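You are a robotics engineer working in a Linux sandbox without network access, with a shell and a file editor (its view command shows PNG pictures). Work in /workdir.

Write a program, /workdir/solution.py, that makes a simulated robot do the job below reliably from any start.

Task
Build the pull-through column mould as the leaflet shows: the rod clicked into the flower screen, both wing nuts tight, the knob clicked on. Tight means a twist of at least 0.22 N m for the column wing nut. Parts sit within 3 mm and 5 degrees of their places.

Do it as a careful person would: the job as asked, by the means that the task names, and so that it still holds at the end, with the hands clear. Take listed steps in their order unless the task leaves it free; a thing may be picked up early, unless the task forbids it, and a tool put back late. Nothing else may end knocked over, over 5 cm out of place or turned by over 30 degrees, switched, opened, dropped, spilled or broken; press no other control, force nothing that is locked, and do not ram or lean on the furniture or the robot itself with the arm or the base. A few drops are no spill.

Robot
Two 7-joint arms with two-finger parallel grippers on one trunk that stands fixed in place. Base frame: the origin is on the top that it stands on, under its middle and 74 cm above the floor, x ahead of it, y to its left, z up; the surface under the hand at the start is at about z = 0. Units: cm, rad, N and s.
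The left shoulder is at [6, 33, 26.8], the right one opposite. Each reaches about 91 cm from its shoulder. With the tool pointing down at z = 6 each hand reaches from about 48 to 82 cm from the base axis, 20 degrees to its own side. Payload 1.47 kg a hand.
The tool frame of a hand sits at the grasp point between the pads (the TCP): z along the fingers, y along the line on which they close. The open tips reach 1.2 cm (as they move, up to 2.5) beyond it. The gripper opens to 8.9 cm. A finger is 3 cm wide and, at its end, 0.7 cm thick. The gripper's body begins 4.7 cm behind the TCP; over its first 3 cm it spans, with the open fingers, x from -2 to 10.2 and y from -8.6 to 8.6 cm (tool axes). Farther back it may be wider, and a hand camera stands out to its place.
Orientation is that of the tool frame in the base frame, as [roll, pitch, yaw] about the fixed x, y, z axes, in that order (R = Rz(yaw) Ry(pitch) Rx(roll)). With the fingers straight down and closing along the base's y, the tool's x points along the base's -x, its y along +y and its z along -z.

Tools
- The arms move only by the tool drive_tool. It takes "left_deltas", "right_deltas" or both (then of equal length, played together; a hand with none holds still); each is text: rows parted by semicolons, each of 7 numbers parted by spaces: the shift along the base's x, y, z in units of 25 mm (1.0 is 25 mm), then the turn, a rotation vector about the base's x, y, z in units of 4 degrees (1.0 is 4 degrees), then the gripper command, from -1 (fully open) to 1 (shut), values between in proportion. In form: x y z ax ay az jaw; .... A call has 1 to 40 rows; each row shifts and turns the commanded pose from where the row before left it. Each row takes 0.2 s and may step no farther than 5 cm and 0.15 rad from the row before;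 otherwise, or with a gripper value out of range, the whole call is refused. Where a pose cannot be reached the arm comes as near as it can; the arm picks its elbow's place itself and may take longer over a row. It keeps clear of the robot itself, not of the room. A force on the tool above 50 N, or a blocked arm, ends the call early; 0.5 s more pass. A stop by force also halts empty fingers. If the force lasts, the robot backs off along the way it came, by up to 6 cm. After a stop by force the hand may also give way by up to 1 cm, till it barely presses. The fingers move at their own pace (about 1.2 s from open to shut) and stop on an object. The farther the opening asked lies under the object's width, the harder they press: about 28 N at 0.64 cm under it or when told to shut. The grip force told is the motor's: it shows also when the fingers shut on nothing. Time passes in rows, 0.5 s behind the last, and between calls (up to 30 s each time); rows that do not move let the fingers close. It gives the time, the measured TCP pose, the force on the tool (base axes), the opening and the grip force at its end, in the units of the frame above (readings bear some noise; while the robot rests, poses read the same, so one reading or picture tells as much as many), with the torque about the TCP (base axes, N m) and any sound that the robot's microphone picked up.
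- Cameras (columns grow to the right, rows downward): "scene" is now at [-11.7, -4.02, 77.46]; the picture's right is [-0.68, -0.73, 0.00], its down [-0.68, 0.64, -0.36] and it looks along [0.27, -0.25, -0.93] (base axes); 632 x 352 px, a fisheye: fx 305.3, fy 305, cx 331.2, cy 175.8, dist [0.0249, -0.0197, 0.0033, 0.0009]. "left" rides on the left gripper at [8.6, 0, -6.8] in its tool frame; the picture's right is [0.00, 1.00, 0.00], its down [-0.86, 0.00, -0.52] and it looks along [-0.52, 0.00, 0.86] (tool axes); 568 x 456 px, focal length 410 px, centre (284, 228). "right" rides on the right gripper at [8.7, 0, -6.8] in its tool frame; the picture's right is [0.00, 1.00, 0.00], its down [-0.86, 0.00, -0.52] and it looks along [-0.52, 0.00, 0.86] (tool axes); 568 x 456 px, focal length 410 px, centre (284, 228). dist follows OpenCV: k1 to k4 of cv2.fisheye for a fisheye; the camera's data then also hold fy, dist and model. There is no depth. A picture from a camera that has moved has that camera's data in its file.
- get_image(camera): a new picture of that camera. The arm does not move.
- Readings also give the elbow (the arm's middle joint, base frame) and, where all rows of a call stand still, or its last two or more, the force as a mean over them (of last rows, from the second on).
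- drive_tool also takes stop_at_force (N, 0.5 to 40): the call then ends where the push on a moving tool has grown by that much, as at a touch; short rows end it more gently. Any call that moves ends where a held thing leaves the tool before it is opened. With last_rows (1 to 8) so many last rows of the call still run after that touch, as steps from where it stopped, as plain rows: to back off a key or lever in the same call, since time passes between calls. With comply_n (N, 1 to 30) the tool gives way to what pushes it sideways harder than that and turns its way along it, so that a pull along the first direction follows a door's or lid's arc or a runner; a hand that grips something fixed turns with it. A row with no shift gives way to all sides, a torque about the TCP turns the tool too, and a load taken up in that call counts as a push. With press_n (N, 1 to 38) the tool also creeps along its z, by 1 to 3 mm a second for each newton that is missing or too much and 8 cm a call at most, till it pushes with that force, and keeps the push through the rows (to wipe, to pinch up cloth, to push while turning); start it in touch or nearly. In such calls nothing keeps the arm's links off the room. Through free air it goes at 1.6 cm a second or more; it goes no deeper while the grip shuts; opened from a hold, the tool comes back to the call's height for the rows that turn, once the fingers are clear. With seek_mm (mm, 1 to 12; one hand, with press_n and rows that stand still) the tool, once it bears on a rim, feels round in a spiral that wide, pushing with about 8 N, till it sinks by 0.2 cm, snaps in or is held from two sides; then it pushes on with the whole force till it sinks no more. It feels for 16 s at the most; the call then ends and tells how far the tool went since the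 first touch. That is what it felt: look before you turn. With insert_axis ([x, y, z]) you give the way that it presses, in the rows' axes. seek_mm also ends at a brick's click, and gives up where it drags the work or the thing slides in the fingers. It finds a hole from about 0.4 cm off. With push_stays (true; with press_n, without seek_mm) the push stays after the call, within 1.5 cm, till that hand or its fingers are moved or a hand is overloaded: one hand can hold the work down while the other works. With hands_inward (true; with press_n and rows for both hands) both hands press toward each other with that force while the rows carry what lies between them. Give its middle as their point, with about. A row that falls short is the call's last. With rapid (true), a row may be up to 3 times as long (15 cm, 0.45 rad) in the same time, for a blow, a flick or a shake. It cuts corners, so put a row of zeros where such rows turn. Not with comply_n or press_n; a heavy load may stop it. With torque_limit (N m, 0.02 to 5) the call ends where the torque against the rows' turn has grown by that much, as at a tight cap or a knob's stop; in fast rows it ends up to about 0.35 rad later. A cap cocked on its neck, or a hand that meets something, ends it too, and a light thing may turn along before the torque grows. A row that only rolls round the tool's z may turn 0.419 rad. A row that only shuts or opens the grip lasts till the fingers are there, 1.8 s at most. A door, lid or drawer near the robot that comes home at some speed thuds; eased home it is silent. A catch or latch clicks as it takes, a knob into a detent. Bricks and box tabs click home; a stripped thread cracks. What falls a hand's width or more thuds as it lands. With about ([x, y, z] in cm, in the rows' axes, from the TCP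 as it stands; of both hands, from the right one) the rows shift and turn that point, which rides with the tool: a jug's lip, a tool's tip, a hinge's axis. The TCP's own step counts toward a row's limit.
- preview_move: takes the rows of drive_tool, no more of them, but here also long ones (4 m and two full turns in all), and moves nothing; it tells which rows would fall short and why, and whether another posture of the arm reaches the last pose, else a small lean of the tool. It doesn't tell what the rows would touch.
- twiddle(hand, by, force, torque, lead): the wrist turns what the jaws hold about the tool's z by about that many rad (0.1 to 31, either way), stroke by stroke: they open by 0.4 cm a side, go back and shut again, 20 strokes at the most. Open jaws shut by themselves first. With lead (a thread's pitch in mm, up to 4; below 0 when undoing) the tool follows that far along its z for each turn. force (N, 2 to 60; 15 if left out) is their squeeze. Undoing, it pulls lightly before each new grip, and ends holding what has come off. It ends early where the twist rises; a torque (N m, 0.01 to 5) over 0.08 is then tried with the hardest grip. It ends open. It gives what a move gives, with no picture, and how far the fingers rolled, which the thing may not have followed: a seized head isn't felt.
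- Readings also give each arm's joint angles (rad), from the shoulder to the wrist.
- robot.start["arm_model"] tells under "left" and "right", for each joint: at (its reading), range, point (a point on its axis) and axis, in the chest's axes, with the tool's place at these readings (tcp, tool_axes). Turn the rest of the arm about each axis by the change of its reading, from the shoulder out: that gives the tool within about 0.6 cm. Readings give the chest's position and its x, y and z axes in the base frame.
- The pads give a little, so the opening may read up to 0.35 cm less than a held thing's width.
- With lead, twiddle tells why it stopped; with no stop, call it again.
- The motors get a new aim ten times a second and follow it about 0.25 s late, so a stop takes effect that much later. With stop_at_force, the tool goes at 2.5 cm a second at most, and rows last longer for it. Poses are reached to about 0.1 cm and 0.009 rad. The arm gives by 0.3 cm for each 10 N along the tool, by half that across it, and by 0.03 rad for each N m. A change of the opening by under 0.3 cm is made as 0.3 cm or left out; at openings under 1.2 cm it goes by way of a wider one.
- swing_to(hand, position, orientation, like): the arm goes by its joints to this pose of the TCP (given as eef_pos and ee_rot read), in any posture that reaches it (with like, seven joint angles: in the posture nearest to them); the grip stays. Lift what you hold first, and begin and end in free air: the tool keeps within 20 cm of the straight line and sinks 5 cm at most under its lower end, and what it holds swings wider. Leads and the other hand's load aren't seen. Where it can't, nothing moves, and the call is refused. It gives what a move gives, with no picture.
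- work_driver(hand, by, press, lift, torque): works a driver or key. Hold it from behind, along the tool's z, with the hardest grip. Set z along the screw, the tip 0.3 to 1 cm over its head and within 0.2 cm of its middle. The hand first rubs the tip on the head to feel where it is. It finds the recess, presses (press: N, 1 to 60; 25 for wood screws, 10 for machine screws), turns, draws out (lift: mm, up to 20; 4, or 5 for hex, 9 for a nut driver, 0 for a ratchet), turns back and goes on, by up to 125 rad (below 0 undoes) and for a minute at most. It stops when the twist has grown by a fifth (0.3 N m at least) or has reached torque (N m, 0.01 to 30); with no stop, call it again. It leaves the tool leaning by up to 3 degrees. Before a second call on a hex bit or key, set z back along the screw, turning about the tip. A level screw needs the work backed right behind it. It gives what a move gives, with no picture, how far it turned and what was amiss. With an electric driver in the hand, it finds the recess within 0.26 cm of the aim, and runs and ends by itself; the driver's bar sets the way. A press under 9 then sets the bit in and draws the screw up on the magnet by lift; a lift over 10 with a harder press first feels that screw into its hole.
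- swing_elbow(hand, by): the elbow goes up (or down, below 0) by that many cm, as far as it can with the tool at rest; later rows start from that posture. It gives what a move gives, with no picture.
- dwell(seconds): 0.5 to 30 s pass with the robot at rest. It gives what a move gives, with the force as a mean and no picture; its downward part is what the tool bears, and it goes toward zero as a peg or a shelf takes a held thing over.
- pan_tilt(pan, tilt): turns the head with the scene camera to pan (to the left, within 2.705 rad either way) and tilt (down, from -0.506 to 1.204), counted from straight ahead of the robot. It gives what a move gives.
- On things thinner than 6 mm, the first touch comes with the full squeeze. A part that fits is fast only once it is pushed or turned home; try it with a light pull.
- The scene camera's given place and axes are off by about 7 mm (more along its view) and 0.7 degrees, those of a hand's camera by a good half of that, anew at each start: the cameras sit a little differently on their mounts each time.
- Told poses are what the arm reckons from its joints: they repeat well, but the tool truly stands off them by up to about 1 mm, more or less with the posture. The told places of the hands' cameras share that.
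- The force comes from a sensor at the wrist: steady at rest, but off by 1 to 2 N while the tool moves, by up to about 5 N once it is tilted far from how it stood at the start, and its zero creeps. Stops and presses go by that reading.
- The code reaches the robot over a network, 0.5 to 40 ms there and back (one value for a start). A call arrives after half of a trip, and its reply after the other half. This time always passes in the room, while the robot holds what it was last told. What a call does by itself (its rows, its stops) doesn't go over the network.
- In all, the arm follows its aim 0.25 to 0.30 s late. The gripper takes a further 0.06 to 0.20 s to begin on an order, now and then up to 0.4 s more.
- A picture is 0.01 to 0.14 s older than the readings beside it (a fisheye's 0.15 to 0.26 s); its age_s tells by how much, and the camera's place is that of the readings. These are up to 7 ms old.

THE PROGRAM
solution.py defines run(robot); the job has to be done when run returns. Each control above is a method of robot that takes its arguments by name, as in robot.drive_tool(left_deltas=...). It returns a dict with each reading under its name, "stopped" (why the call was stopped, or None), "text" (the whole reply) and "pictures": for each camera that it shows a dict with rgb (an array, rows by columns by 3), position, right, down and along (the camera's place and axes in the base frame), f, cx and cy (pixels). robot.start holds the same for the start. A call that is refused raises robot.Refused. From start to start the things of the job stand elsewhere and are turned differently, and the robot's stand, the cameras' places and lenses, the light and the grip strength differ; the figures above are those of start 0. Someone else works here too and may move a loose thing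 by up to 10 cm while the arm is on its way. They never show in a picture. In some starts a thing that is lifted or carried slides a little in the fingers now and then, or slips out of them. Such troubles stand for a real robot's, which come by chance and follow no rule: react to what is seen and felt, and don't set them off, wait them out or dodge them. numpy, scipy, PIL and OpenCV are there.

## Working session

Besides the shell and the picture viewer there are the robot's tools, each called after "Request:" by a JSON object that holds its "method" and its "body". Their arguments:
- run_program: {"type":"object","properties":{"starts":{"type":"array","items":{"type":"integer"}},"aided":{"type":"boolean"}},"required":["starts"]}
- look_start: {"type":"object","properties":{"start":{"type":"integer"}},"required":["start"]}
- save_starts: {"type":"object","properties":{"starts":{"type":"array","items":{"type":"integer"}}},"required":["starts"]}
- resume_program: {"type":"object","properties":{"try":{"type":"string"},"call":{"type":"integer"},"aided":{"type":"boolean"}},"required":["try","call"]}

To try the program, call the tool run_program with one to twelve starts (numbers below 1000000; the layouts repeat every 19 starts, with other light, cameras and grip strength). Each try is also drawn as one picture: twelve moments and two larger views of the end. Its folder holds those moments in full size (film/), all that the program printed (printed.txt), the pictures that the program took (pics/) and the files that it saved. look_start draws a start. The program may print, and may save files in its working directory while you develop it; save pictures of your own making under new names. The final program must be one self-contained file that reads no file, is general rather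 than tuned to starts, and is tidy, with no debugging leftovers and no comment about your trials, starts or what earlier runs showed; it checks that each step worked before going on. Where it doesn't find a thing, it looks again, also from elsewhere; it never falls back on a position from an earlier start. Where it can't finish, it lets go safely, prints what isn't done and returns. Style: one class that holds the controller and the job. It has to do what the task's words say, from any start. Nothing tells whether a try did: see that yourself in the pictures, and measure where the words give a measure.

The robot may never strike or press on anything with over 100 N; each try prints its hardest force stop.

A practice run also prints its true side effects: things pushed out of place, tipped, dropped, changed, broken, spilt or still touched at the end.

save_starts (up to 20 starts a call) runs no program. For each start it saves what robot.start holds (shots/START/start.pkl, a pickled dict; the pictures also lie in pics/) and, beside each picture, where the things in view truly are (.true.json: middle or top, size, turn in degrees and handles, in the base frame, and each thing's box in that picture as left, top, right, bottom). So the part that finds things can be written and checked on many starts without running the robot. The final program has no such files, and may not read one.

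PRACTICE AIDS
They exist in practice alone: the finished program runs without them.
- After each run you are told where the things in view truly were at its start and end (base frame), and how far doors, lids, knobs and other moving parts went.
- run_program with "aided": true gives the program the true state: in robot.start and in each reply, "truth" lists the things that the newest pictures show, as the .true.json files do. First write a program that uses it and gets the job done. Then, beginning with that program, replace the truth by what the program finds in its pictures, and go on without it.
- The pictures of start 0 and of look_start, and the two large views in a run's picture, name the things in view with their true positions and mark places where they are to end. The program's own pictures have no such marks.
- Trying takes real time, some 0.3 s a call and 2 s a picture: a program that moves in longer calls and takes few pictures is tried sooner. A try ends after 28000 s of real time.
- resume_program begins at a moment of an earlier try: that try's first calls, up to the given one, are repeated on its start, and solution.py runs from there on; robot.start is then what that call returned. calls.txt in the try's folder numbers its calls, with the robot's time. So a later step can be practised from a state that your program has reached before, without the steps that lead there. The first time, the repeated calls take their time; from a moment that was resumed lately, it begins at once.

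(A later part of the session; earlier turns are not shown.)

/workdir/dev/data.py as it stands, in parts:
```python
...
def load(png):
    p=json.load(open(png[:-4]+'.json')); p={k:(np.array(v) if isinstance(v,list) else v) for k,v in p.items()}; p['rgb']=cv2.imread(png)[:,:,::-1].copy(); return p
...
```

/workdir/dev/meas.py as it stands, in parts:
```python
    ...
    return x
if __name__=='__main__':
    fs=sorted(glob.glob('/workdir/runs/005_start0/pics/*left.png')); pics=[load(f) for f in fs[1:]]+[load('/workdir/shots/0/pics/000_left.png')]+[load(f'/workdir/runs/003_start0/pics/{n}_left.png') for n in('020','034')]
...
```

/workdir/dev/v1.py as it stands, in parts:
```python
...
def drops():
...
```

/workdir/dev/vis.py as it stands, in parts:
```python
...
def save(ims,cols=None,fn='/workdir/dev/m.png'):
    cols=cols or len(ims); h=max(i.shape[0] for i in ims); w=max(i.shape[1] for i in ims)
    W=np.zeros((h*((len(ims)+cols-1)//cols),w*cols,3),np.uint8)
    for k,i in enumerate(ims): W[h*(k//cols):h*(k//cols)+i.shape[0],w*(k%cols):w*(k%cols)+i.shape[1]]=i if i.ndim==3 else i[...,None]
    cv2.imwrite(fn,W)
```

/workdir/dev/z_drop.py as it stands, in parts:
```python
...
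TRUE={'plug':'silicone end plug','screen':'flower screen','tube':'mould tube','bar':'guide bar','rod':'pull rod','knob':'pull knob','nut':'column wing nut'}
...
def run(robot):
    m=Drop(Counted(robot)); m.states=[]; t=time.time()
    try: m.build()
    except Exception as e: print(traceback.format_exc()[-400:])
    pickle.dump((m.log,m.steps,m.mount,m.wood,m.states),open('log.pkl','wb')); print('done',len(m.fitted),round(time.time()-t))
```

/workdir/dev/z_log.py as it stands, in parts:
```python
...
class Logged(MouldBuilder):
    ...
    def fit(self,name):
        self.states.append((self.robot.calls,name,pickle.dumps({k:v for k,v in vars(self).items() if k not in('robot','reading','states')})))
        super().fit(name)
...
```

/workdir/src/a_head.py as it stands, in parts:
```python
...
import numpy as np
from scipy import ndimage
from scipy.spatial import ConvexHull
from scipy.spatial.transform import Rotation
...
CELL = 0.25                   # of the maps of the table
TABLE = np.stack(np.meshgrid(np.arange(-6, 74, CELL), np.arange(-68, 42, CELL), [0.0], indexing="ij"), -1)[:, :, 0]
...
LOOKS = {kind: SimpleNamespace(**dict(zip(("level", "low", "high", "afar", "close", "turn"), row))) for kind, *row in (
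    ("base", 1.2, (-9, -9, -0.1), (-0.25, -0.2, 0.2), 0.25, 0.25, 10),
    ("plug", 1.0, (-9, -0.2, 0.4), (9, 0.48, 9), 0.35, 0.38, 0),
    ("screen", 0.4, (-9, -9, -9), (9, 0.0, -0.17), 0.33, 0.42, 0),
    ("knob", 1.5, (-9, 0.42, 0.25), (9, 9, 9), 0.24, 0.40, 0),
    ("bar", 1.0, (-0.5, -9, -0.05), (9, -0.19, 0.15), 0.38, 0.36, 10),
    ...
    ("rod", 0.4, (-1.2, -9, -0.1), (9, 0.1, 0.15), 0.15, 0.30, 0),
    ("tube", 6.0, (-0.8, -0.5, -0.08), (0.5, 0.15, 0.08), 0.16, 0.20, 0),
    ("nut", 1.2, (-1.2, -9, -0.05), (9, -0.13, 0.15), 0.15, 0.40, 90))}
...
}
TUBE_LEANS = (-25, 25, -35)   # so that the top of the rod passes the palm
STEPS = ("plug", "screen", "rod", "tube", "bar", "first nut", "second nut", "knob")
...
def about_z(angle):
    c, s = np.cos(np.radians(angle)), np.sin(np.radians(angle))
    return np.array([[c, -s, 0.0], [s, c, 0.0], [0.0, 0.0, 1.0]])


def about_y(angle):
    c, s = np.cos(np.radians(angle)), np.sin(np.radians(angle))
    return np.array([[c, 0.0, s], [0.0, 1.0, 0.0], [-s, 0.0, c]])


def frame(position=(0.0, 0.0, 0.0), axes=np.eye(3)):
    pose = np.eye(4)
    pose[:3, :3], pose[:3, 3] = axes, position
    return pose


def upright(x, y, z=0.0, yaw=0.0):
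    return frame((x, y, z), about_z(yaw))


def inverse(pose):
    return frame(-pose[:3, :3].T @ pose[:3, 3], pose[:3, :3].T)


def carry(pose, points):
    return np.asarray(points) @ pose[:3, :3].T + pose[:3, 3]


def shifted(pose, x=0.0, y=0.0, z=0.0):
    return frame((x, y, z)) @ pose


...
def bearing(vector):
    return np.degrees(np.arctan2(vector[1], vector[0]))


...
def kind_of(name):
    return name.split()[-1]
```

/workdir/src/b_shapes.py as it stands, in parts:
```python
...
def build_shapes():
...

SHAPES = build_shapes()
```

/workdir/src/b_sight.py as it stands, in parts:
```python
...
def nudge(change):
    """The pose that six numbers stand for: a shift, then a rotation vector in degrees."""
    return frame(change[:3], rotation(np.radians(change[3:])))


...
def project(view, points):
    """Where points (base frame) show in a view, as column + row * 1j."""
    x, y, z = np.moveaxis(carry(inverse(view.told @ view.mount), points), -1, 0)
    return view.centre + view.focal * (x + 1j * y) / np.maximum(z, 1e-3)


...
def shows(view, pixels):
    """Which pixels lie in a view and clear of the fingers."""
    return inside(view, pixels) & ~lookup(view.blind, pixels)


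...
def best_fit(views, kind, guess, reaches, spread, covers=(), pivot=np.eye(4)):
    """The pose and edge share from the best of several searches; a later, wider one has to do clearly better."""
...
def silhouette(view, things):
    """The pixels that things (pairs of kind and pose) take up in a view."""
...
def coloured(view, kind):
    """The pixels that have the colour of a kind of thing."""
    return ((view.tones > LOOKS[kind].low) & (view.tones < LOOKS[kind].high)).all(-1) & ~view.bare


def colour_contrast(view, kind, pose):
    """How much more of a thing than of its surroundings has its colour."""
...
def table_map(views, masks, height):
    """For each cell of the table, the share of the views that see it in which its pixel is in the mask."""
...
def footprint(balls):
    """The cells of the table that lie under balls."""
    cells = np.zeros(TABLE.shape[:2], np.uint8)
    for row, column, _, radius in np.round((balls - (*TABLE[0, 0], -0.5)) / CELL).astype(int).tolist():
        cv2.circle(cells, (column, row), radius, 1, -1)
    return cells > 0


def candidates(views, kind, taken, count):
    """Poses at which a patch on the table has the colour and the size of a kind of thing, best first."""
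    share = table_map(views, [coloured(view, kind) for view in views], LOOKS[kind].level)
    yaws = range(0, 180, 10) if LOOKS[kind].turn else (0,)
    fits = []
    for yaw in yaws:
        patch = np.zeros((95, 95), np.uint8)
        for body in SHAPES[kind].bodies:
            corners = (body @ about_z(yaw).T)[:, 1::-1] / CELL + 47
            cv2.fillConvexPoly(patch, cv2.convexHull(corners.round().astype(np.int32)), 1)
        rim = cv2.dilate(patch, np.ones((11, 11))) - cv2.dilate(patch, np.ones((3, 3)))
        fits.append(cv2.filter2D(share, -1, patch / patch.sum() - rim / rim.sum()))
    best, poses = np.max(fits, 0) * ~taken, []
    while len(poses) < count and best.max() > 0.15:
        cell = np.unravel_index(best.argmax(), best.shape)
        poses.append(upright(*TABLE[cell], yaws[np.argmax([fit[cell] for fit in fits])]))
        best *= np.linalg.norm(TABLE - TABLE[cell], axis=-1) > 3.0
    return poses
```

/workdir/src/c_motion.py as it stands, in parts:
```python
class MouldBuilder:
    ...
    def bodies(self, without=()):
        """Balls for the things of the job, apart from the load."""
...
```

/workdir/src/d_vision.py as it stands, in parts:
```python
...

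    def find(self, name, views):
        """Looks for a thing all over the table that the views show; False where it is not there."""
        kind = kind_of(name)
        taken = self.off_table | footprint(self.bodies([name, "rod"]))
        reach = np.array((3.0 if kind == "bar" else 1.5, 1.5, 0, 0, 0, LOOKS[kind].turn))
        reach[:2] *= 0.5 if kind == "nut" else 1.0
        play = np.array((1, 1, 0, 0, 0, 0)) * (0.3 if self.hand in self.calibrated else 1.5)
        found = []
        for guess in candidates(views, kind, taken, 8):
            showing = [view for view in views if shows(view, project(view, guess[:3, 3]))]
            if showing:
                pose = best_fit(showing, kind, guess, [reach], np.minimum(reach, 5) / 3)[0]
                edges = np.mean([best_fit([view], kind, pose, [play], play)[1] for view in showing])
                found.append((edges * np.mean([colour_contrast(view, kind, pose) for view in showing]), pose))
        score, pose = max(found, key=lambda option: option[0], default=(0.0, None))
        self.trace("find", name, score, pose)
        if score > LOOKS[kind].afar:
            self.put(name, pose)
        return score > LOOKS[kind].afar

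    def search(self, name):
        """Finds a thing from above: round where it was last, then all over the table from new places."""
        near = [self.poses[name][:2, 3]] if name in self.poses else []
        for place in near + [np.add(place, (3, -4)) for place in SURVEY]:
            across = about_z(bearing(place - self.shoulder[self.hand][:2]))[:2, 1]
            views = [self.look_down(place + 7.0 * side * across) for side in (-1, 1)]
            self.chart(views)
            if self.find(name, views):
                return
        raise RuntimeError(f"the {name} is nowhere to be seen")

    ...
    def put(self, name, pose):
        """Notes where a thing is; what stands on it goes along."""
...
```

```bash
cd /workdir && cat dev/data.py dev/vis.py | head -80; cat > dev/t13.py <<'EOF'
from v1 import *
seen={}
for d in drops():
    print(d.run[9:],d.name,d.o['centre'],d.o['tilt'],d.o['yaw'],end=' | ')
    for l in d.L:
        for o in l['truth']: seen[o['name']]=o
print()
print(d.o)
for k,o in seen.items(): print(k,o.get('size'),o.get('foot_top_z'))
EOF
cd dev && python3 t13.py
```

```text
import pickle,glob,json,sys,numpy as np,cv2
sys.path.insert(0,'/workdir')
np.set_printoptions(precision=2,suppress=True,linewidth=170)
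TRUE={'base':'column mould base','plug':'silicone end plug','screen':'flower screen','tube':'mould tube','bar':'guide bar','rod':'pull rod','knob':'pull knob','nut':'column wing nut','rest':'rod rest'}
def load(png):
    p=json.load(open(png[:-4]+'.json')); p={k:(np.array(v) if isinstance(v,list) else v) for k,v in p.items()}; p['rgb']=cv2.imread(png)[:,:,::-1].copy(); return p
def run_log(run):
    log=pickle.load(open(f'/workdir/runs/{run}/log.pkl','rb'))[0]
    fs=sorted((f for f in glob.glob(f'/workdir/runs/{run}/pics/*.png') if '/000_' not in f),key=lambda f:int(f.split('/')[-1].split('_')[0]))
    assert len(fs)==len(log),(len(fs),len(log))
    for l,f in zip(log,fs): l['file']=f
    return log
RUNS=[f'020_start{s}' for s in (1,2,3,4,5)]+[f'021_start{s}' for s in (6,7,8,10,11,12,14,15,16,17,18)]
import numpy as np, cv2, pickle, json
def proj(pic,P):
    d=np.asarray(P,float)-pic['position']; z=d@np.array(pic['along'])
    return np.stack([pic['cx']+pic['f']*(d@np.array(pic['right']))/z, pic['cy']+pic['f']*(d@np.array(pic['down']))/z],-1)
def load(png):
    p=json.load(open(png[:-4]+'.json')); p={k:(np.array(v) if isinstance(v,list) else v) for k,v in p.items()}; p['rgb']=cv2.imread(png)[:,:,::-1].copy(); return p
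def rect(pic,o,u,v,ur,vr,s=25,grid=1,gain=1.0,lab=2):
    U,V=np.meshgrid(np.arange(ur[0],ur[1],1/s),np.arange(vr[1],vr[0],-1/s))
    uv=proj(pic,np.array(o)+U[...,None]*np.array(u)+V[...,None]*np.array(v)).astype(np.float32)-0.5
    im=cv2.remap(pic['rgb'],uv[...,0],uv[...,1],cv2.INTER_CUBIC)[:,:,::-1]
    im=np.clip(im*gain,0,255).astype(np.uint8).copy(); g=im.copy()
    if grid:
        for a in np.arange(np.ceil(ur[0]),ur[1],grid):
            x=int(round((a-ur[0])*s)); cv2.line(g,(x,0),(x,9999),(0,0,255) if a==0 else (255,255,0),1)
        for a in np.arange(np.ceil(vr[0]),vr[1],grid):
            y=int(round((vr[1]-a)*s)); cv2.line(g,(0,y),(9999,y),(0,0,255) if a==0 else (255,255,0),1)
        im=cv2.addWeighted(im,.75,g,.25,0)
        for a in np.arange(np.ceil(ur[0]),ur[1],1):
            if a%lab==0: cv2.putText(im,f'{a:g}',(int((a-ur[0])*s)-5,12),0,.4,(0,255,255))
        for a in np.arange(np.ceil(vr[0]),vr[1],1):
            if a%lab==0: cv2.putText(im,f'{a:g}',(0,int((vr[1]-a)*s)+4),0,.4,(0,255,255))
    return im
def save(ims,cols=None,fn='/workdir/dev/m.png'):
    cols=cols or len(ims); h=max(i.shape[0] for i in ims); w=max(i.shape[1] for i in ims)
    W=np.zeros((h*((len(ims)+cols-1)//cols),w*cols,3),np.uint8)
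    for k,i in enumerate(ims): W[h*(k//cols):h*(k//cols)+i.shape[0],w*(k%cols):w*(k%cols)+i.shape[1]]=i if i.ndim==3 else i[...,None]
    cv2.imwrite(fn,W)
19 tube [52.5, 2.1, 2.9] 90 -100.0 | 19 plug [39.1, -19.9, 2.9] 0 -168.0 | 19 screen [27.6, -12.5, 1.1] 0 132.0 | 19 knob [51.2, -22.1, 1.4] 0 -104.0 | 19 first nut [51.7, -33.1, 0.8] 90 126.0 | 19 second nut [23.3, -25.4, 0.8] 90 81.0 | 19 bar [42.9, -39.5, 0.6] 0 -5.0 | 19 rod [32.6, -12.6, 0.4] 90 -48.0 | 20 tube [43.5, 21.9, 2.9] 90 16.0 | 20 plug [35.0, -31.4, 2.0] 20 171.0 | 20 screen [44.4, -22.2, 1.1] 0 -106.0 | 20 knob [46.9, -10.8, 1.3] 89 -16.0 | 20 first nut [31.1, 0.4, 0.8] 90 17.0 | 20 second nut [18.4, -43.4, 0.8] 90 -49.0 | 20 bar [33.3, -39.0, 0.6] 180 168.0 | 20 rod [40.4, -1.4, 0.4] 90 -36.0 | 24 tube [41.0, -26.4, 4.7] 90 -22.0 | 24 knob [51.9, -41.6, 1.3] 87 -45.0 | 24 first nut [33.6, 0.3, 1.0] 0 144.0 | 24 second nut [25.1, -41.4, 1.0] 0 36.0 | 24 bar [23.8, -8.3, 0.6] 180 72.0 | 24 rod [45.1, -8.0, 0.4] 90 -51.0 | 26 tube [22.2, -7.8, 2.9] 90 8.0 | 26 plug [45.8, 2.6, 1.0] 0 -163.0 | 26 screen [43.2, -13.3, 2.5] 0 -54.0 | 26 knob [42.4, -15.4, 3.0] 111 -154.0 | 26 first nut [24.8, -45.1, 1.0] 0 164.0 | 26 second nut [27.9, -18.6, 1.0] 0 20.0 | 26 bar [23.5, -43.8, 0.6] 0 -15.0 | 26 rod [34.7, -8.9, 2.2] 103 -63.0 | 31 tube [33.5, -18.2, 2.9] 90 146.0 | 31 plug [13.2, -7.2, 1.0] 0 -143.0 | 31 screen [29.2, -1.9, 1.1] 0 -62.0 | 31 knob [42.1, -13.3, 1.3] 89 63.0 | 31 first nut [43.1, -48.1, 0.8] 90 101.0 | 31 second nut [36.8, -46.3, 1.0] 0 -45.0 | 31 bar [31.2, -25.8, 2.1] 166 -3.0 | 31 rod [43.2, -24.2, 2.0] 85 37.0 | 34 tube [32.8, -1.1, 2.9] 90 -103.0 | 34 plug [38.1, -1.1, 1.0] 170 -27.0 | 34 screen [43.5, -8.3, 1.4] 7 -29.0 | 34 first nut [37.5, -36.7, 1.0] 0 -171.0 | 34 second nut [42.5, -23.4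, 2.2] 90 -68.0 | 34 bar [23.0, -12.9, 0.6] 0 -84.0 | 34 rod [37.0, -16.1, 2.3] 90 -64.0 | 36 tube [49.5, -11.8, 2.9] 90 -17.0 | 36 plug [46.6, -13.1, 1.0] 171 87.0 | 36 screen [48.3, -23.6, 1.3] 131 -142.0 | 36 knob [8.6, -18.1, 1.3] 87 -34.0 | 36 first nut [22.7, -34.1, 1.0] 180 -112.0 | 36 second nut [37.6, -32.8, 1.0] 75 144.0 | 36 bar [40.2, -29.5, 2.3] 5 123.0 | 36 rod [15.6, -6.1, 0.4] 90 -26.0 | 37 tube [22.8, 0.1, 7.4] 0 -45.0 | 37 screen [6.6, 17.0, 1.3] 131 -19.0 | 37 knob [23.4, -29.6, 1.3] 87 24.0 | 37 first nut [39.8, -16.9, 0.8] 90 105.0 | 37 second nut [21.7, -21.7, 0.8] 90 -152.0 | 37 bar [28.1, -13.7, 1.1] 90 130.0 | 37 rod [30.1, 0.5, 0.4] 90 -41.0 | 
{'name': 'pull rod', 'centre': [30.1, 0.5, 0.4], 'size': [0.8, 0.8, 17.0], 'yaw': -41.0, 'tilt': 90, 'foot_top_z': [-0.2, 1.0]}
column mould base [16.0, 10.0, 17.0] [0.0, 17.0]
silicone end plug [6.2, 6.2, 2.0] [0.0, 2.1]
flower screen [4.8, 4.8, 2.2] [-1.9, 4.5]
mould tube [5.8, 5.8, 12.0] [1.4, 13.4]
guide bar [14.8, 2.2, 1.2] [0.0, 2.2]
pull rod [0.8, 0.8, 17.0] [-0.2, 1.0]
pull knob [2.7, 2.7, 2.8] [-0.3, 2.9]
rod rest [4.8, 4.8, 3.5] [0.0, 3.5]
blender stand base [23.5, 17.0, 2.9] [0.0, 2.9]
column mould leaflet [42.0, 19.3, 26.5] [0.0, 26.5]
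letter i block [1.0, 2.0, 2.4] [0.0, 2.5]
letter k block [1.4, 2.0, 2.4] [0.0, 2.5]
letter e block [1.4, 2.0, 2.4] [0.0, 2.5]
soap stamp leaflet [42.0, 19.3, 26.5] [0.0, 26.5]
letter o block [1.4, 2.0, 2.4] [0.0, 2.5]
column wing nut [3.8, 1.6, 2.0] [0.0, 1.6]
lock wedge [1.4, 2.0, 2.1] [0.0, 2.1]
stamp holder [12.6, 5.2, 3.6] [0.0, 3.6]
holder arm [5.2, 12.6, 1.4] [0.0, 1.4]
```

```bash
cd /workdir/dev && cat > t13.py <<'EOF'
from v1 import *
ims=[]
for d in drops():
    if (d.run[9:],d.name) in [('19','tube'),('31','tube'),('26','rod'),('36','rod'),('34','second nut')]:
        v=d.views()[3]
        a=v.rgb[::-1,::-1,::-1]
        m=np.zeros_like(a); m[...,0]=(~v.bare)[::-1,::-1]*255; m[...,1]=coloured(v,d.kind)[::-1,::-1]*255
        t=np.clip(128+v.tones[::-1,::-1]*(80,250,400),0,255).astype(np.uint8)
        ims+= [cv2.resize(x,None,fx=.7,fy=.7,interpolation=cv2.INTER_AREA) for x in (a,m,t[...,1])]
save(ims,3)
EOF
python3 t13.py
```

```text
(no output)
```

View /workdir/dev/m.png

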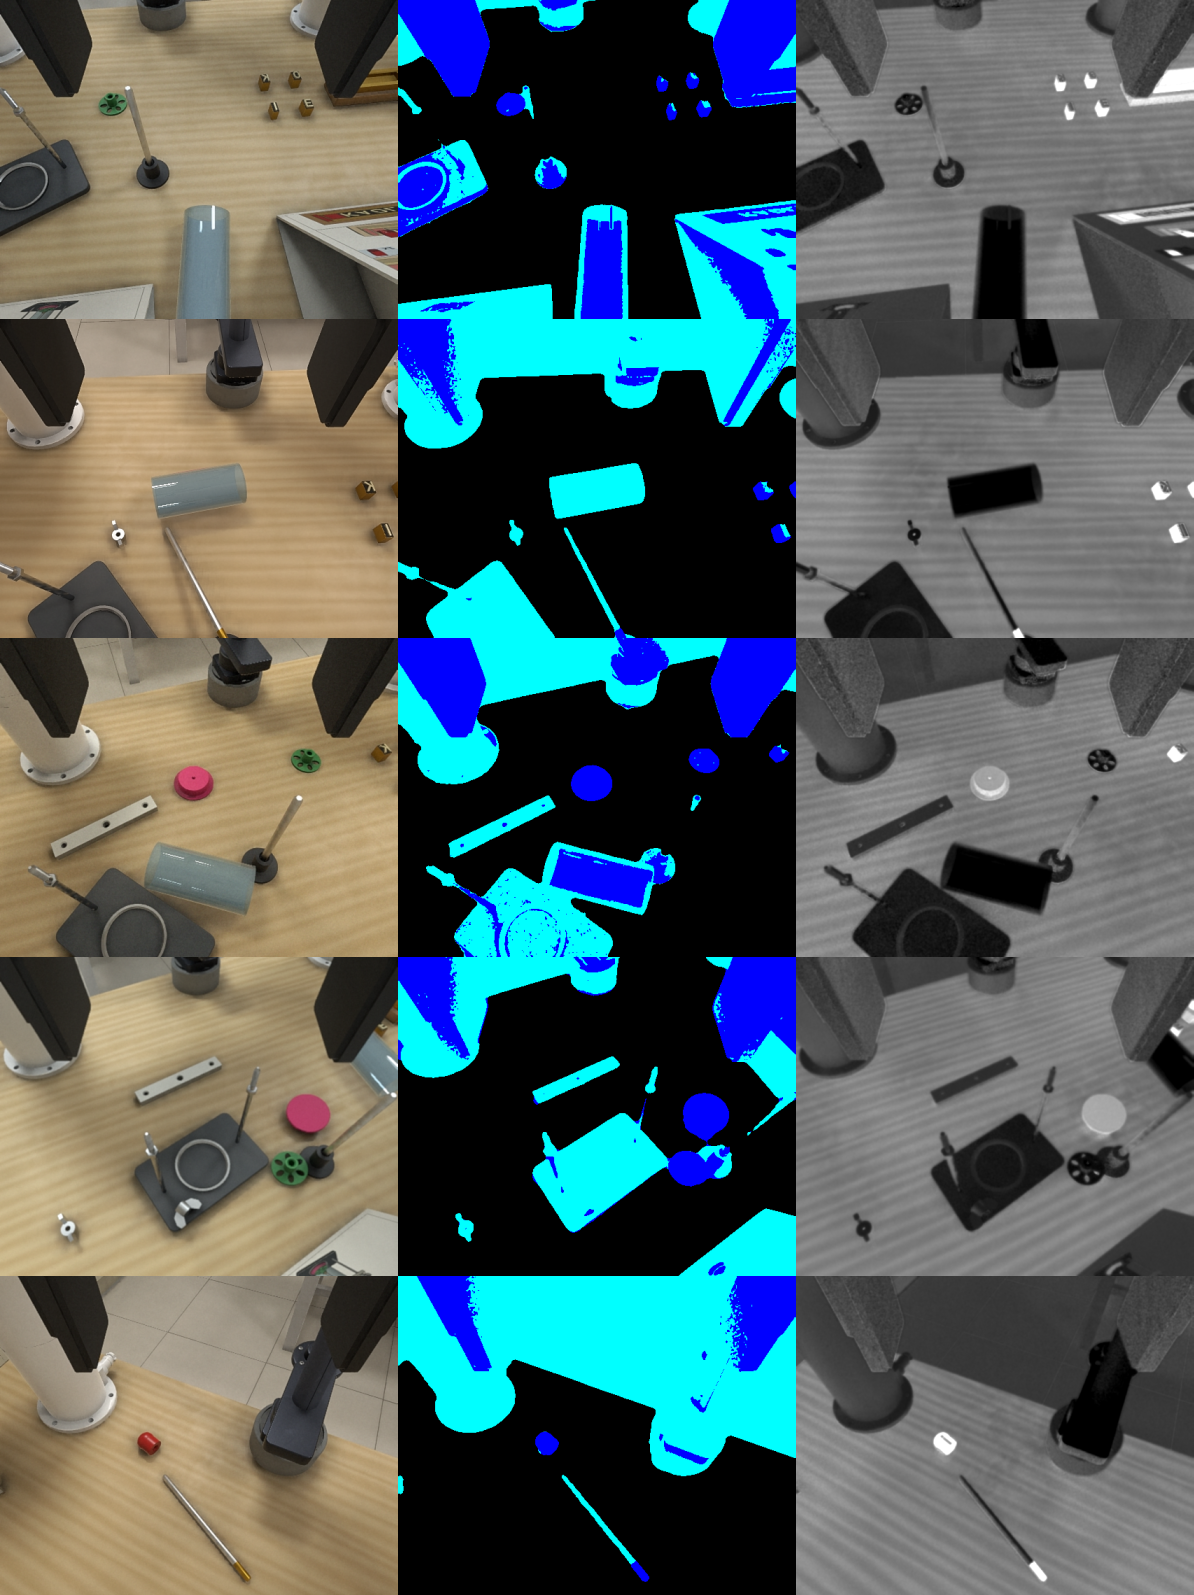

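```bash
cd /workdir/dev && cat > t13.py <<'EOF'
from v1 import *
for d in drops():
    if d.kind in('tube','rod'):
        out=[]
        for v in d.views()[::2]:
            z=project(v,np.array(d.o['centre']))
            if not shows(v,z): continue
            r=1 if d.kind=='rod' else 12
            t=np.median(v.tones[int(z.imag)-r:int(z.imag)+r+1,int(z.real)-r:int(z.real)+r+1].reshape(-1,3),0)
            out.append(t)
        b=[np.percentile(v.tones[silhouette(v,[('base',d.state['poses']['base'])])&~v.blind],[50,80],axis=0) for v in d.views()[:1]]
        print(d.run[9:],d.name,*out,'base',b[0][:,0] if d.kind=='rod' else '')
EOF
python3 t13.py 2>&1 | grep -v Warn
```

```text
19 tube [-0.06 -0.57  0.02] [-0.06 -0.57  0.02] [-0.06 -0.56  0.02] base 
19 rod [ 0.03 -0.31  0.05] [-0.14 -0.24  0.06] [ 0.43 -0.34  0.06] base [-0.69 -0.4 ]
20 tube [ 0.   -0.57  0.02] [-0.08 -0.57  0.02] [-0.04 -0.56  0.02] base 
20 rod [ 0.31 -0.37  0.06] [-0.08 -0.29  0.05] [ 0.46 -0.38  0.06] base [-0.64 -0.55]
24 tube [-0.12 -0.57  0.03] [-0.01 -0.58  0.03] [-0.12 -0.58  0.03] base 
24 rod [ 0.12 -0.3   0.05] [ 0.16 -0.37  0.06] [ 0.44 -0.41  0.06] base [-0.47 -0.11]
26 tube [-0.02 -0.56  0.02] [ 0.17 -0.58  0.02] [ 0.05 -0.58  0.02] base 
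26 rod [ 0.27 -0.35  0.06] [ 0.4  -0.4   0.06] [ 0.63 -0.42  0.06] base [-0.63 -0.48]
31 tube [ 0.06 -0.55  0.03] [-0.11 -0.57  0.02] [ 0.09 -0.57  0.02] base 
31 rod [ 0.24 -0.39  0.07] [-0.03 -0.33  0.05] [ 0.5  -0.41  0.07] base [-0.64 -0.46]
34 tube [ 0.14 -0.57  0.02] [ 0.05 -0.58  0.02] [ 0.14 -0.58  0.02] base 
34 rod [ 0.5  -0.37  0.07] [ 0.15 -0.35  0.06] [ 0.55 -0.37  0.07] base [-0.48 -0.31]
36 tube [-0.06 -0.57  0.02] [-0.03 -0.57  0.02] [-0.11 -0.57  0.02] base 
36 rod [ 0.17 -0.36  0.06] [ 0.51 -0.4   0.07] base [-0.72 -0.31]
37 tube [-0.59 -0.4   0.06] [-0.9  -0.38  0.05] [-0.18 -0.39  0.02] base 
37 rod [ 0.25 -0.36  0.06] [ 0.12 -0.33  0.07] [ 0.39 -0.38  0.06] base [-0.65 -0.31]
```

```bash
cd /workdir && cp -r src /tmp/src_022 && python3 - <<'EOF'
import re
def sub(f,a,b,n=1):
    s=open(f).read(); assert s.count(a)>=1,(f,a); open(f,'w').write(s.replace(a,b) if n==0 else s.replace(a,b,n))
A='src/a_head.py'; S='src/b_sight.py'; H='src/b_shapes.py'; V='src/d_vision.py'
sub(A,'from scipy import ndimage\n','from scipy import ndimage, optimize\n')
sub(A,'(-0.8, -0.5, -0.08)','(-0.8, -0.7, -0.08)')
sub(A,'TUBE_LEANS =','''FALLEN_TILTS = {"plug": (170,), "screen": (131,), "rod": (90,), "tube": (90,), "bar": (90,), "nut": (90, 180), "knob": (88, 180)}
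TUBE_LEANS =''')
sub(A,'def frame(','''def about_x(angle):
    return about_z(-90) @ about_y(angle) @ about_z(90)


def frame(''')
sub(H,'SHAPES = build_shapes()\n','''SHAPES = build_shapes()


def corners_of(kind, pose):
    return carry(pose, np.vstack(SHAPES[kind].bodies))


def middle_of(kind, pose):
    return carry(pose, (0, 0, corners_of(kind, np.eye(4))[:, 2].max() / 2))


def resting(kind, axes, place=(0.0, 0.0, 0.0)):
    """The pose of a thing that has these axes and rests on the table with its middle over a place."""
    pose = frame(axes=axes)
    return shifted(pose, *place - np.r_[middle_of(kind, pose)[:2], corners_of(kind, pose)[:, 2].min() * (axes[2, 2] < 1)])


def level_pivot(kind, pose):
    """A level frame in the middle of a thing, as seen from the thing."""
    return inverse(pose) @ upright(*middle_of(kind, pose), bearing(pose[:3, 0]))
''')
s=open(S).read()
i=s.index('def candidates')
s=s[:i]+'''def candidates(views, kind, tilt, taken, count):
    """Poses at which a patch on the table has the colour and the size of a kind of thing so tilted, best first."""
    level = middle_of(kind, resting(kind, about_x(tilt)))[2] if tilt else LOOKS[kind].level
    share = table_map(views, [coloured(view, kind) for view in views], level)
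    yaws = range(0, 180, 5 if kind == "rod" else 10) if LOOKS[kind].turn or tilt else (0,)
    attitudes, fits = [about_z(yaw) @ about_x(tilt) for yaw in yaws], []
    for axes in attitudes:
        patch = np.zeros((95, 95), np.uint8)
        for body in SHAPES[kind].bodies:
            corners = carry(resting(kind, axes), body)[:, 1::-1] / CELL + 47
            cv2.fillConvexPoly(patch, cv2.convexHull(corners.round().astype(np.int32)), 1)
        rim = cv2.dilate(patch, np.ones((11, 11))) - cv2.dilate(patch, np.ones((3, 3)))
        fits.append(cv2.filter2D(share, -1, patch / patch.sum() - rim / rim.sum()))
    best, poses = np.max(fits, 0) * ~taken, []
    while len(poses) < count and best.max() > 0.15:
        cell = np.unravel_index(best.argmax(), best.shape)
        poses.append(resting(kind, attitudes[np.argmax([fit[cell] for fit in fits])], TABLE[cell]))
        best *= np.linalg.norm(TABLE - TABLE[cell], axis=-1) > 3.0
    return poses


def cover_colour(views, gains, kind, pose, effort):
    """Moves a thing freely till its silhouettes take in the most of the gains, which are one image for each view."""
    def moved(change):
        pivot = level_pivot(kind, pose)
        return pose @ pivot @ nudge(change * (1, 1, 1, 20, 20, 20)) @ inverse(pivot)

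    def loss(change):
        return -sum(gain[silhouette(view, [(kind, moved(change))])].sum() for view, gain in zip(views, gains))

    found = optimize.minimize(loss, np.zeros(6), method="Nelder-Mead",
                              options={"initial_simplex": np.eye(7, 6, -1), "maxfev": effort})
    return moved(found.x), -found.fun

'''
open(S,'w').write(s)
EOF
grep -n "about_x\|about_y" src/*.py | head; cat > dev/t14.py <<'EOF'
from v1 import *
import time
class M(MouldBuilder):
    def __init__(s,state): vars(s).update(state)
    def trace(s,*a): s.tr.append(a)
def setup(d):
    m=M(dict(d.state)); m.poses=dict(m.poses); m.tr=[]; m.hand='right'
    T=[o for l in d.L for o in l['truth']]
    for n in list(m.poses):
        k=kind_of(n); c={tuple(o['centre']):o for o in T if o['name']==TRUE[k] and np.linalg.norm(np.subtract(o['centre'],d.o['centre']))>1}
        if n==d.name or not c: del m.poses[n]; continue
        o=list(c.values())[-1]
        key=(d.run,tuple(o['centre']))
        if key in FIT: m.poses[n]=FIT[key]; continue
        if k in('base','rest') and np.linalg.norm(o['centre'][:2]-m.poses[n][:2,3])<.3: continue
        p=resting(k,about_z(o['yaw'])@about_x(o['tilt'])); m.poses[n]=shifted(p,*(o['centre']-middle_of(k,p)))
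    return m
try: FIT=pickle.load(open('/tmp/fit.pkl','rb'))
except Exception: FIT={}
if __name__=='__main__':
  for d in drops():
    if sys.argv[1:] and not any(a in d.run+d.name for a in sys.argv[1:]): continue
    m=setup(d); V=d.views(); t=time.time()
    ok=m.find(d.name,V[:2],(0,*FALLEN_TILTS[d.kind])); s,p=m.tr[-1][2:4]
    print(d.run[9:],d.name,d.o['tilt'],d.o['centre'][2],'|',ok,round(s,2),p is not None and ((middle_of(d.kind,p)-d.o['centre']).round(1),round(np.degrees(np.arccos(p[2,2])))),[int(shows(v,project(v,np.array(d.o['centre'])))) for v in V[:2]],round(time.time()-t))
EOF
python3 - <<'EOF'
V='/workdir/src/d_vision.py'
s=open(V).read()
i=s.index('    def find('); j=s.index('    def search(')
s=s[:i]+'''    def find(self, name, views, tilts=(0,)):
        """Looks for a thing all over the table that the views show; False where it is not there."""
        kind = kind_of(name)
        taken = self.off_table | footprint(self.bodies([name, "rod"] + ["base"] * any(tilts)))
        play = np.array((1, 1, 0, 0, 0, 0)) * (0.3 if self.hand in self.calibrated else 1.5)
        found = []
        for tilt in tilts:
            reach = np.array((3.0 if kind == "bar" else 1.5, 1.5, 0, 0, 0, 10 if tilt else LOOKS[kind].turn))
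            reach[:2] *= 0.5 if kind == "nut" else 1.0
            for guess in candidates(views, kind, tilt, taken, 8):
                showing = [view for view in views if shows(view, project(view, middle_of(kind, guess)))]
                if showing:
                    pivot = level_pivot(kind, guess)
                    pose = best_fit(showing, kind, guess, [reach], np.minimum(reach, 5) / 3, pivot=pivot)[0]
                    edges = np.mean([best_fit([view], kind, pose, [play], play, pivot=pivot)[1] for view in showing])
                    found.append((edges * np.mean([colour_contrast(view, kind, pose) for view in showing]), pose))
        score, pose = max(found, key=lambda option: option[0], default=(0.0, None))
        self.trace("find", name, score, pose)
        if score > LOOKS[kind].afar:
            self.put(name, pose)
        return score > LOOKS[kind].afar

'''+s[j:]
open(V,'w').write(s)
EOF
dev/build.sh dev/z_log.py && cd dev && export OMP_NUM_THREADS=1 OPENBLAS_NUM_THREADS=1 && (python3 t14.py start1 start2 > /tmp/o1 & python3 t14.py start3 > /tmp/o2; wait; sort -k2,2 -s /tmp/o1 /tmp/o2)
```

```text
src/a_head.py:89:def about_y(angle):
src/a_head.py:94:def about_x(angle):
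src/a_head.py:95:    return about_z(-90) @ about_y(angle) @ about_z(90)
src/a_head.py:144:    return about_z(heading) @ about_y(-lean) @ TOOL_DOWN
src/b_sight.py:228:    level = middle_of(kind, resting(kind, about_x(tilt)))[2] if tilt else LOOKS[kind].level
src/b_sight.py:231:    attitudes, fits = [about_z(yaw) @ about_x(tilt) for yaw in yaws], []
19 bar 0 0.6 | True 0.74 (array([-0. ,  0.2,  0. ]), 0) [1, 1] 1
20 bar 180 0.6 | True 0.67 (array([0.1, 0. , 0. ]), 0) [1, 1] 1
31 bar 166 2.1 | True 0.42 (array([ 0.1, -0.2, -1.5]), 0) [1, 1] 1
34 bar 0 0.6 | True 0.71 (array([-0.1,  0. ,  0. ]), 0) [1, 1] 1
36 bar 5 2.3 | True 0.53 (array([-0. , -0.1, -1.7]), 0) [1, 1] 1
37 bar 90 1.1 | True 0.5 (array([0., 0., 0.]), 90) [1, 1] 1
19 first nut 90 0.8 | True 0.37 (array([ 0.1,  0.1, -0. ]), 90) [1, 1] 2
20 first nut 90 0.8 | True 0.45 (array([ 0.1,  0. , -0. ]), 90) [1, 1] 1
24 first nut 0 1.0 | False 0.08 (array([ -2.2, -46.4,   0. ]), 180) [0, 1] 1
31 first nut 90 0.8 | True 0.46 (array([ 0. ,  0.1, -0. ]), 90) [1, 1] 2
34 first nut 0 1.0 | True 0.37 (array([ 0.1, -0. ,  0. ]), 0) [1, 1] 1
36 first nut 180 1.0 | True 0.28 (array([0., 0., 0.]), 180) [1, 1] 1
37 first nut 90 0.8 | True 0.17 (array([0.3, 0.5, 0.2]), 180) [1, 1] 1
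19 knob 0 1.4 | True 0.57 (array([0. , 0.1, 0. ]), 0) [1, 1] 0
20 knob 89 1.3 | True 0.42 (array([ 0.1, -0. ,  0.1]), 180) [1, 1] 0
24 knob 87 1.3 | True 0.37 (array([-0.3, -0.2,  0.1]), 0) [1, 1] 0
31 knob 89 1.3 | True 0.41 (array([0.1, 0. , 0. ]), 88) [1, 1] 1
36 knob 87 1.3 | True 0.32 (array([ 0.4, -0. ,  0.1]), 180) [1, 1] 0
37 knob 87 1.3 | True 0.43 (array([-0. , -0. ,  0.1]), 0) [1, 1] 0
19 plug 0 2.9 | True 0.8 (array([ 0.1,  0.1, -1.7]), 170) [1, 1] 1
20 plug 20 2.0 | True 0.49 (array([ 0.1,  0.2, -0.8]), 170) [1, 1] 0
31 plug 0 1.0 | True 0.71 (array([ 1. , -0.4,  0.2]), 170) [1, 1] 1
34 plug 170 1.0 | True 0.86 (array([ 0.1, -0. ,  0.2]), 170) [1, 1] 1
36 plug 171 1.0 | True 0.86 (array([ 0. , -0.1,  0.2]), 170) [1, 1] 1
19 rod 90 0.4 | True 0.27 (array([-0.1,  0.2, -0. ]), 90) [1, 1] 1
20 rod 90 0.4 | True 0.42 (array([ 0.1, -0. , -0. ]), 90) [1, 1] 1
31 rod 85 2.0 | False 0.05 (array([-26.3, -26.7,  -1.6]), 90) [1, 1] 1
34 rod 90 2.3 | True 0.26 (array([ 18.2, -20.2,  -1.9]), 90) [1, 1] 1
36 rod 90 0.4 | True 0.34 (array([ 0.2,  0. , -0. ]), 90) [0, 1] 1
37 rod 90 0.4 | True 0.31 (array([ 0.2,  0. , -0. ]), 90) [1, 1] 1
19 screen 0 1.1 | True 0.67 (array([-0.1,  0.2,  0. ]), 0) [1, 1] 0
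20 screen 0 1.1 | True 0.64 (array([ 0.1, -0. ,  0. ]), 0) [1, 1] 0
31 screen 0 1.1 | True 0.63 (array([0.2, 0. , 0. ]), 0) [1, 1] 0
34 screen 7 1.4 | True 0.68 (array([ 0. ,  0. , -0.3]), 0) [1, 1] 0
36 screen 131 1.3 | True 0.37 (array([ 1.1, -1.1,  0. ]), 131) [1, 1] 0
37 screen 131 1.3 | True 0.66 (array([0. , 0.1, 0. ]), 131) [1, 1] 0
19 second nut 90 0.8 | True 0.54 (array([-0.1,  0.2, -0. ]), 90) [1, 1] 2
20 second nut 90 0.8 | True 0.33 (array([13.5, 39.8, -0. ]), 90) [1, 1] 1
31 second nut 0 1.0 | True 0.43 (array([ 0.1, -0.1,  0. ]), 0) [1, 1] 2
34 second nut 90 2.2 | True 0.19 (array([-10.3,  14.4,  -1.2]), 0) [1, 1] 1
36 second nut 75 1.0 | True 0.19 (array([-0. , -0.1, -0.2]), 90) [1, 1] 1
37 second nut 90 0.8 | True 0.54 (array([ 0.1,  0.1, -0. ]), 90) [1, 1] 2
19 tube 90 2.9 | True 0.41 (array([-0.1,  0. , -0. ]), 90) [1, 1] 1
20 tube 90 2.9 | True 0.41 (array([ 0. ,  0.1, -0. ]), 90) [1, 1] 1
24 tube 90 4.7 | True 0.25 (array([-0.3, -0.5, -1.8]), 90) [1, 1] 1
31 tube 90 2.9 | True 0.34 (array([ 0.2, -0.1, -0. ]), 90) [1, 1] 1
34 tube 90 2.9 | True 0.41 (array([-0. ,  0.1, -0. ]), 90) [1, 1] 1
36 tube 90 2.9 | True 0.45 (array([ 0.2, -0.1, -0. ]), 90) [1, 1] 1
37 tube 0 7.4 | True 0.24 (array([ 0.2, -0.4, -1.4]), 0) [1, 1] 1/workdir/dev/t14.py:25: RuntimeWarning: invalid value encountered in arccos
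  print(d.run[9:],d.name,d.o['tilt'],d.o['centre'][2],'|',ok,round(s,2),p is not None and ((middle_of(d.kind,p)-d.o['centre']).round(1),round(np.degrees(np.arccos(p[2,2])))),[int(shows(v,project(v,np.array(d.o['centre'])))) for v in V[:2]],round(time.time()-t))
Traceback (most recent call last):
  File "/workdir/dev/t14.py", line 25, in <module>
    print(d.run[9:],d.name,d.o['tilt'],d.o['centre'][2],'|',ok,round(s,2),p is not None and ((middle_of(d.kind,p)-d.o['centre']).round(1),round(np.degrees(np.arccos(p[2,2])))),[int(shows(v,project(v,np.array(d.o['centre'])))) for v in V[:2]],round(time.time()-t))
                                                                                                                                          ~~~~~^^^^^^^^^^^^^^^^^^^^^^^^^^^^^^^
ValueError: cannot convert float NaN to integer
```

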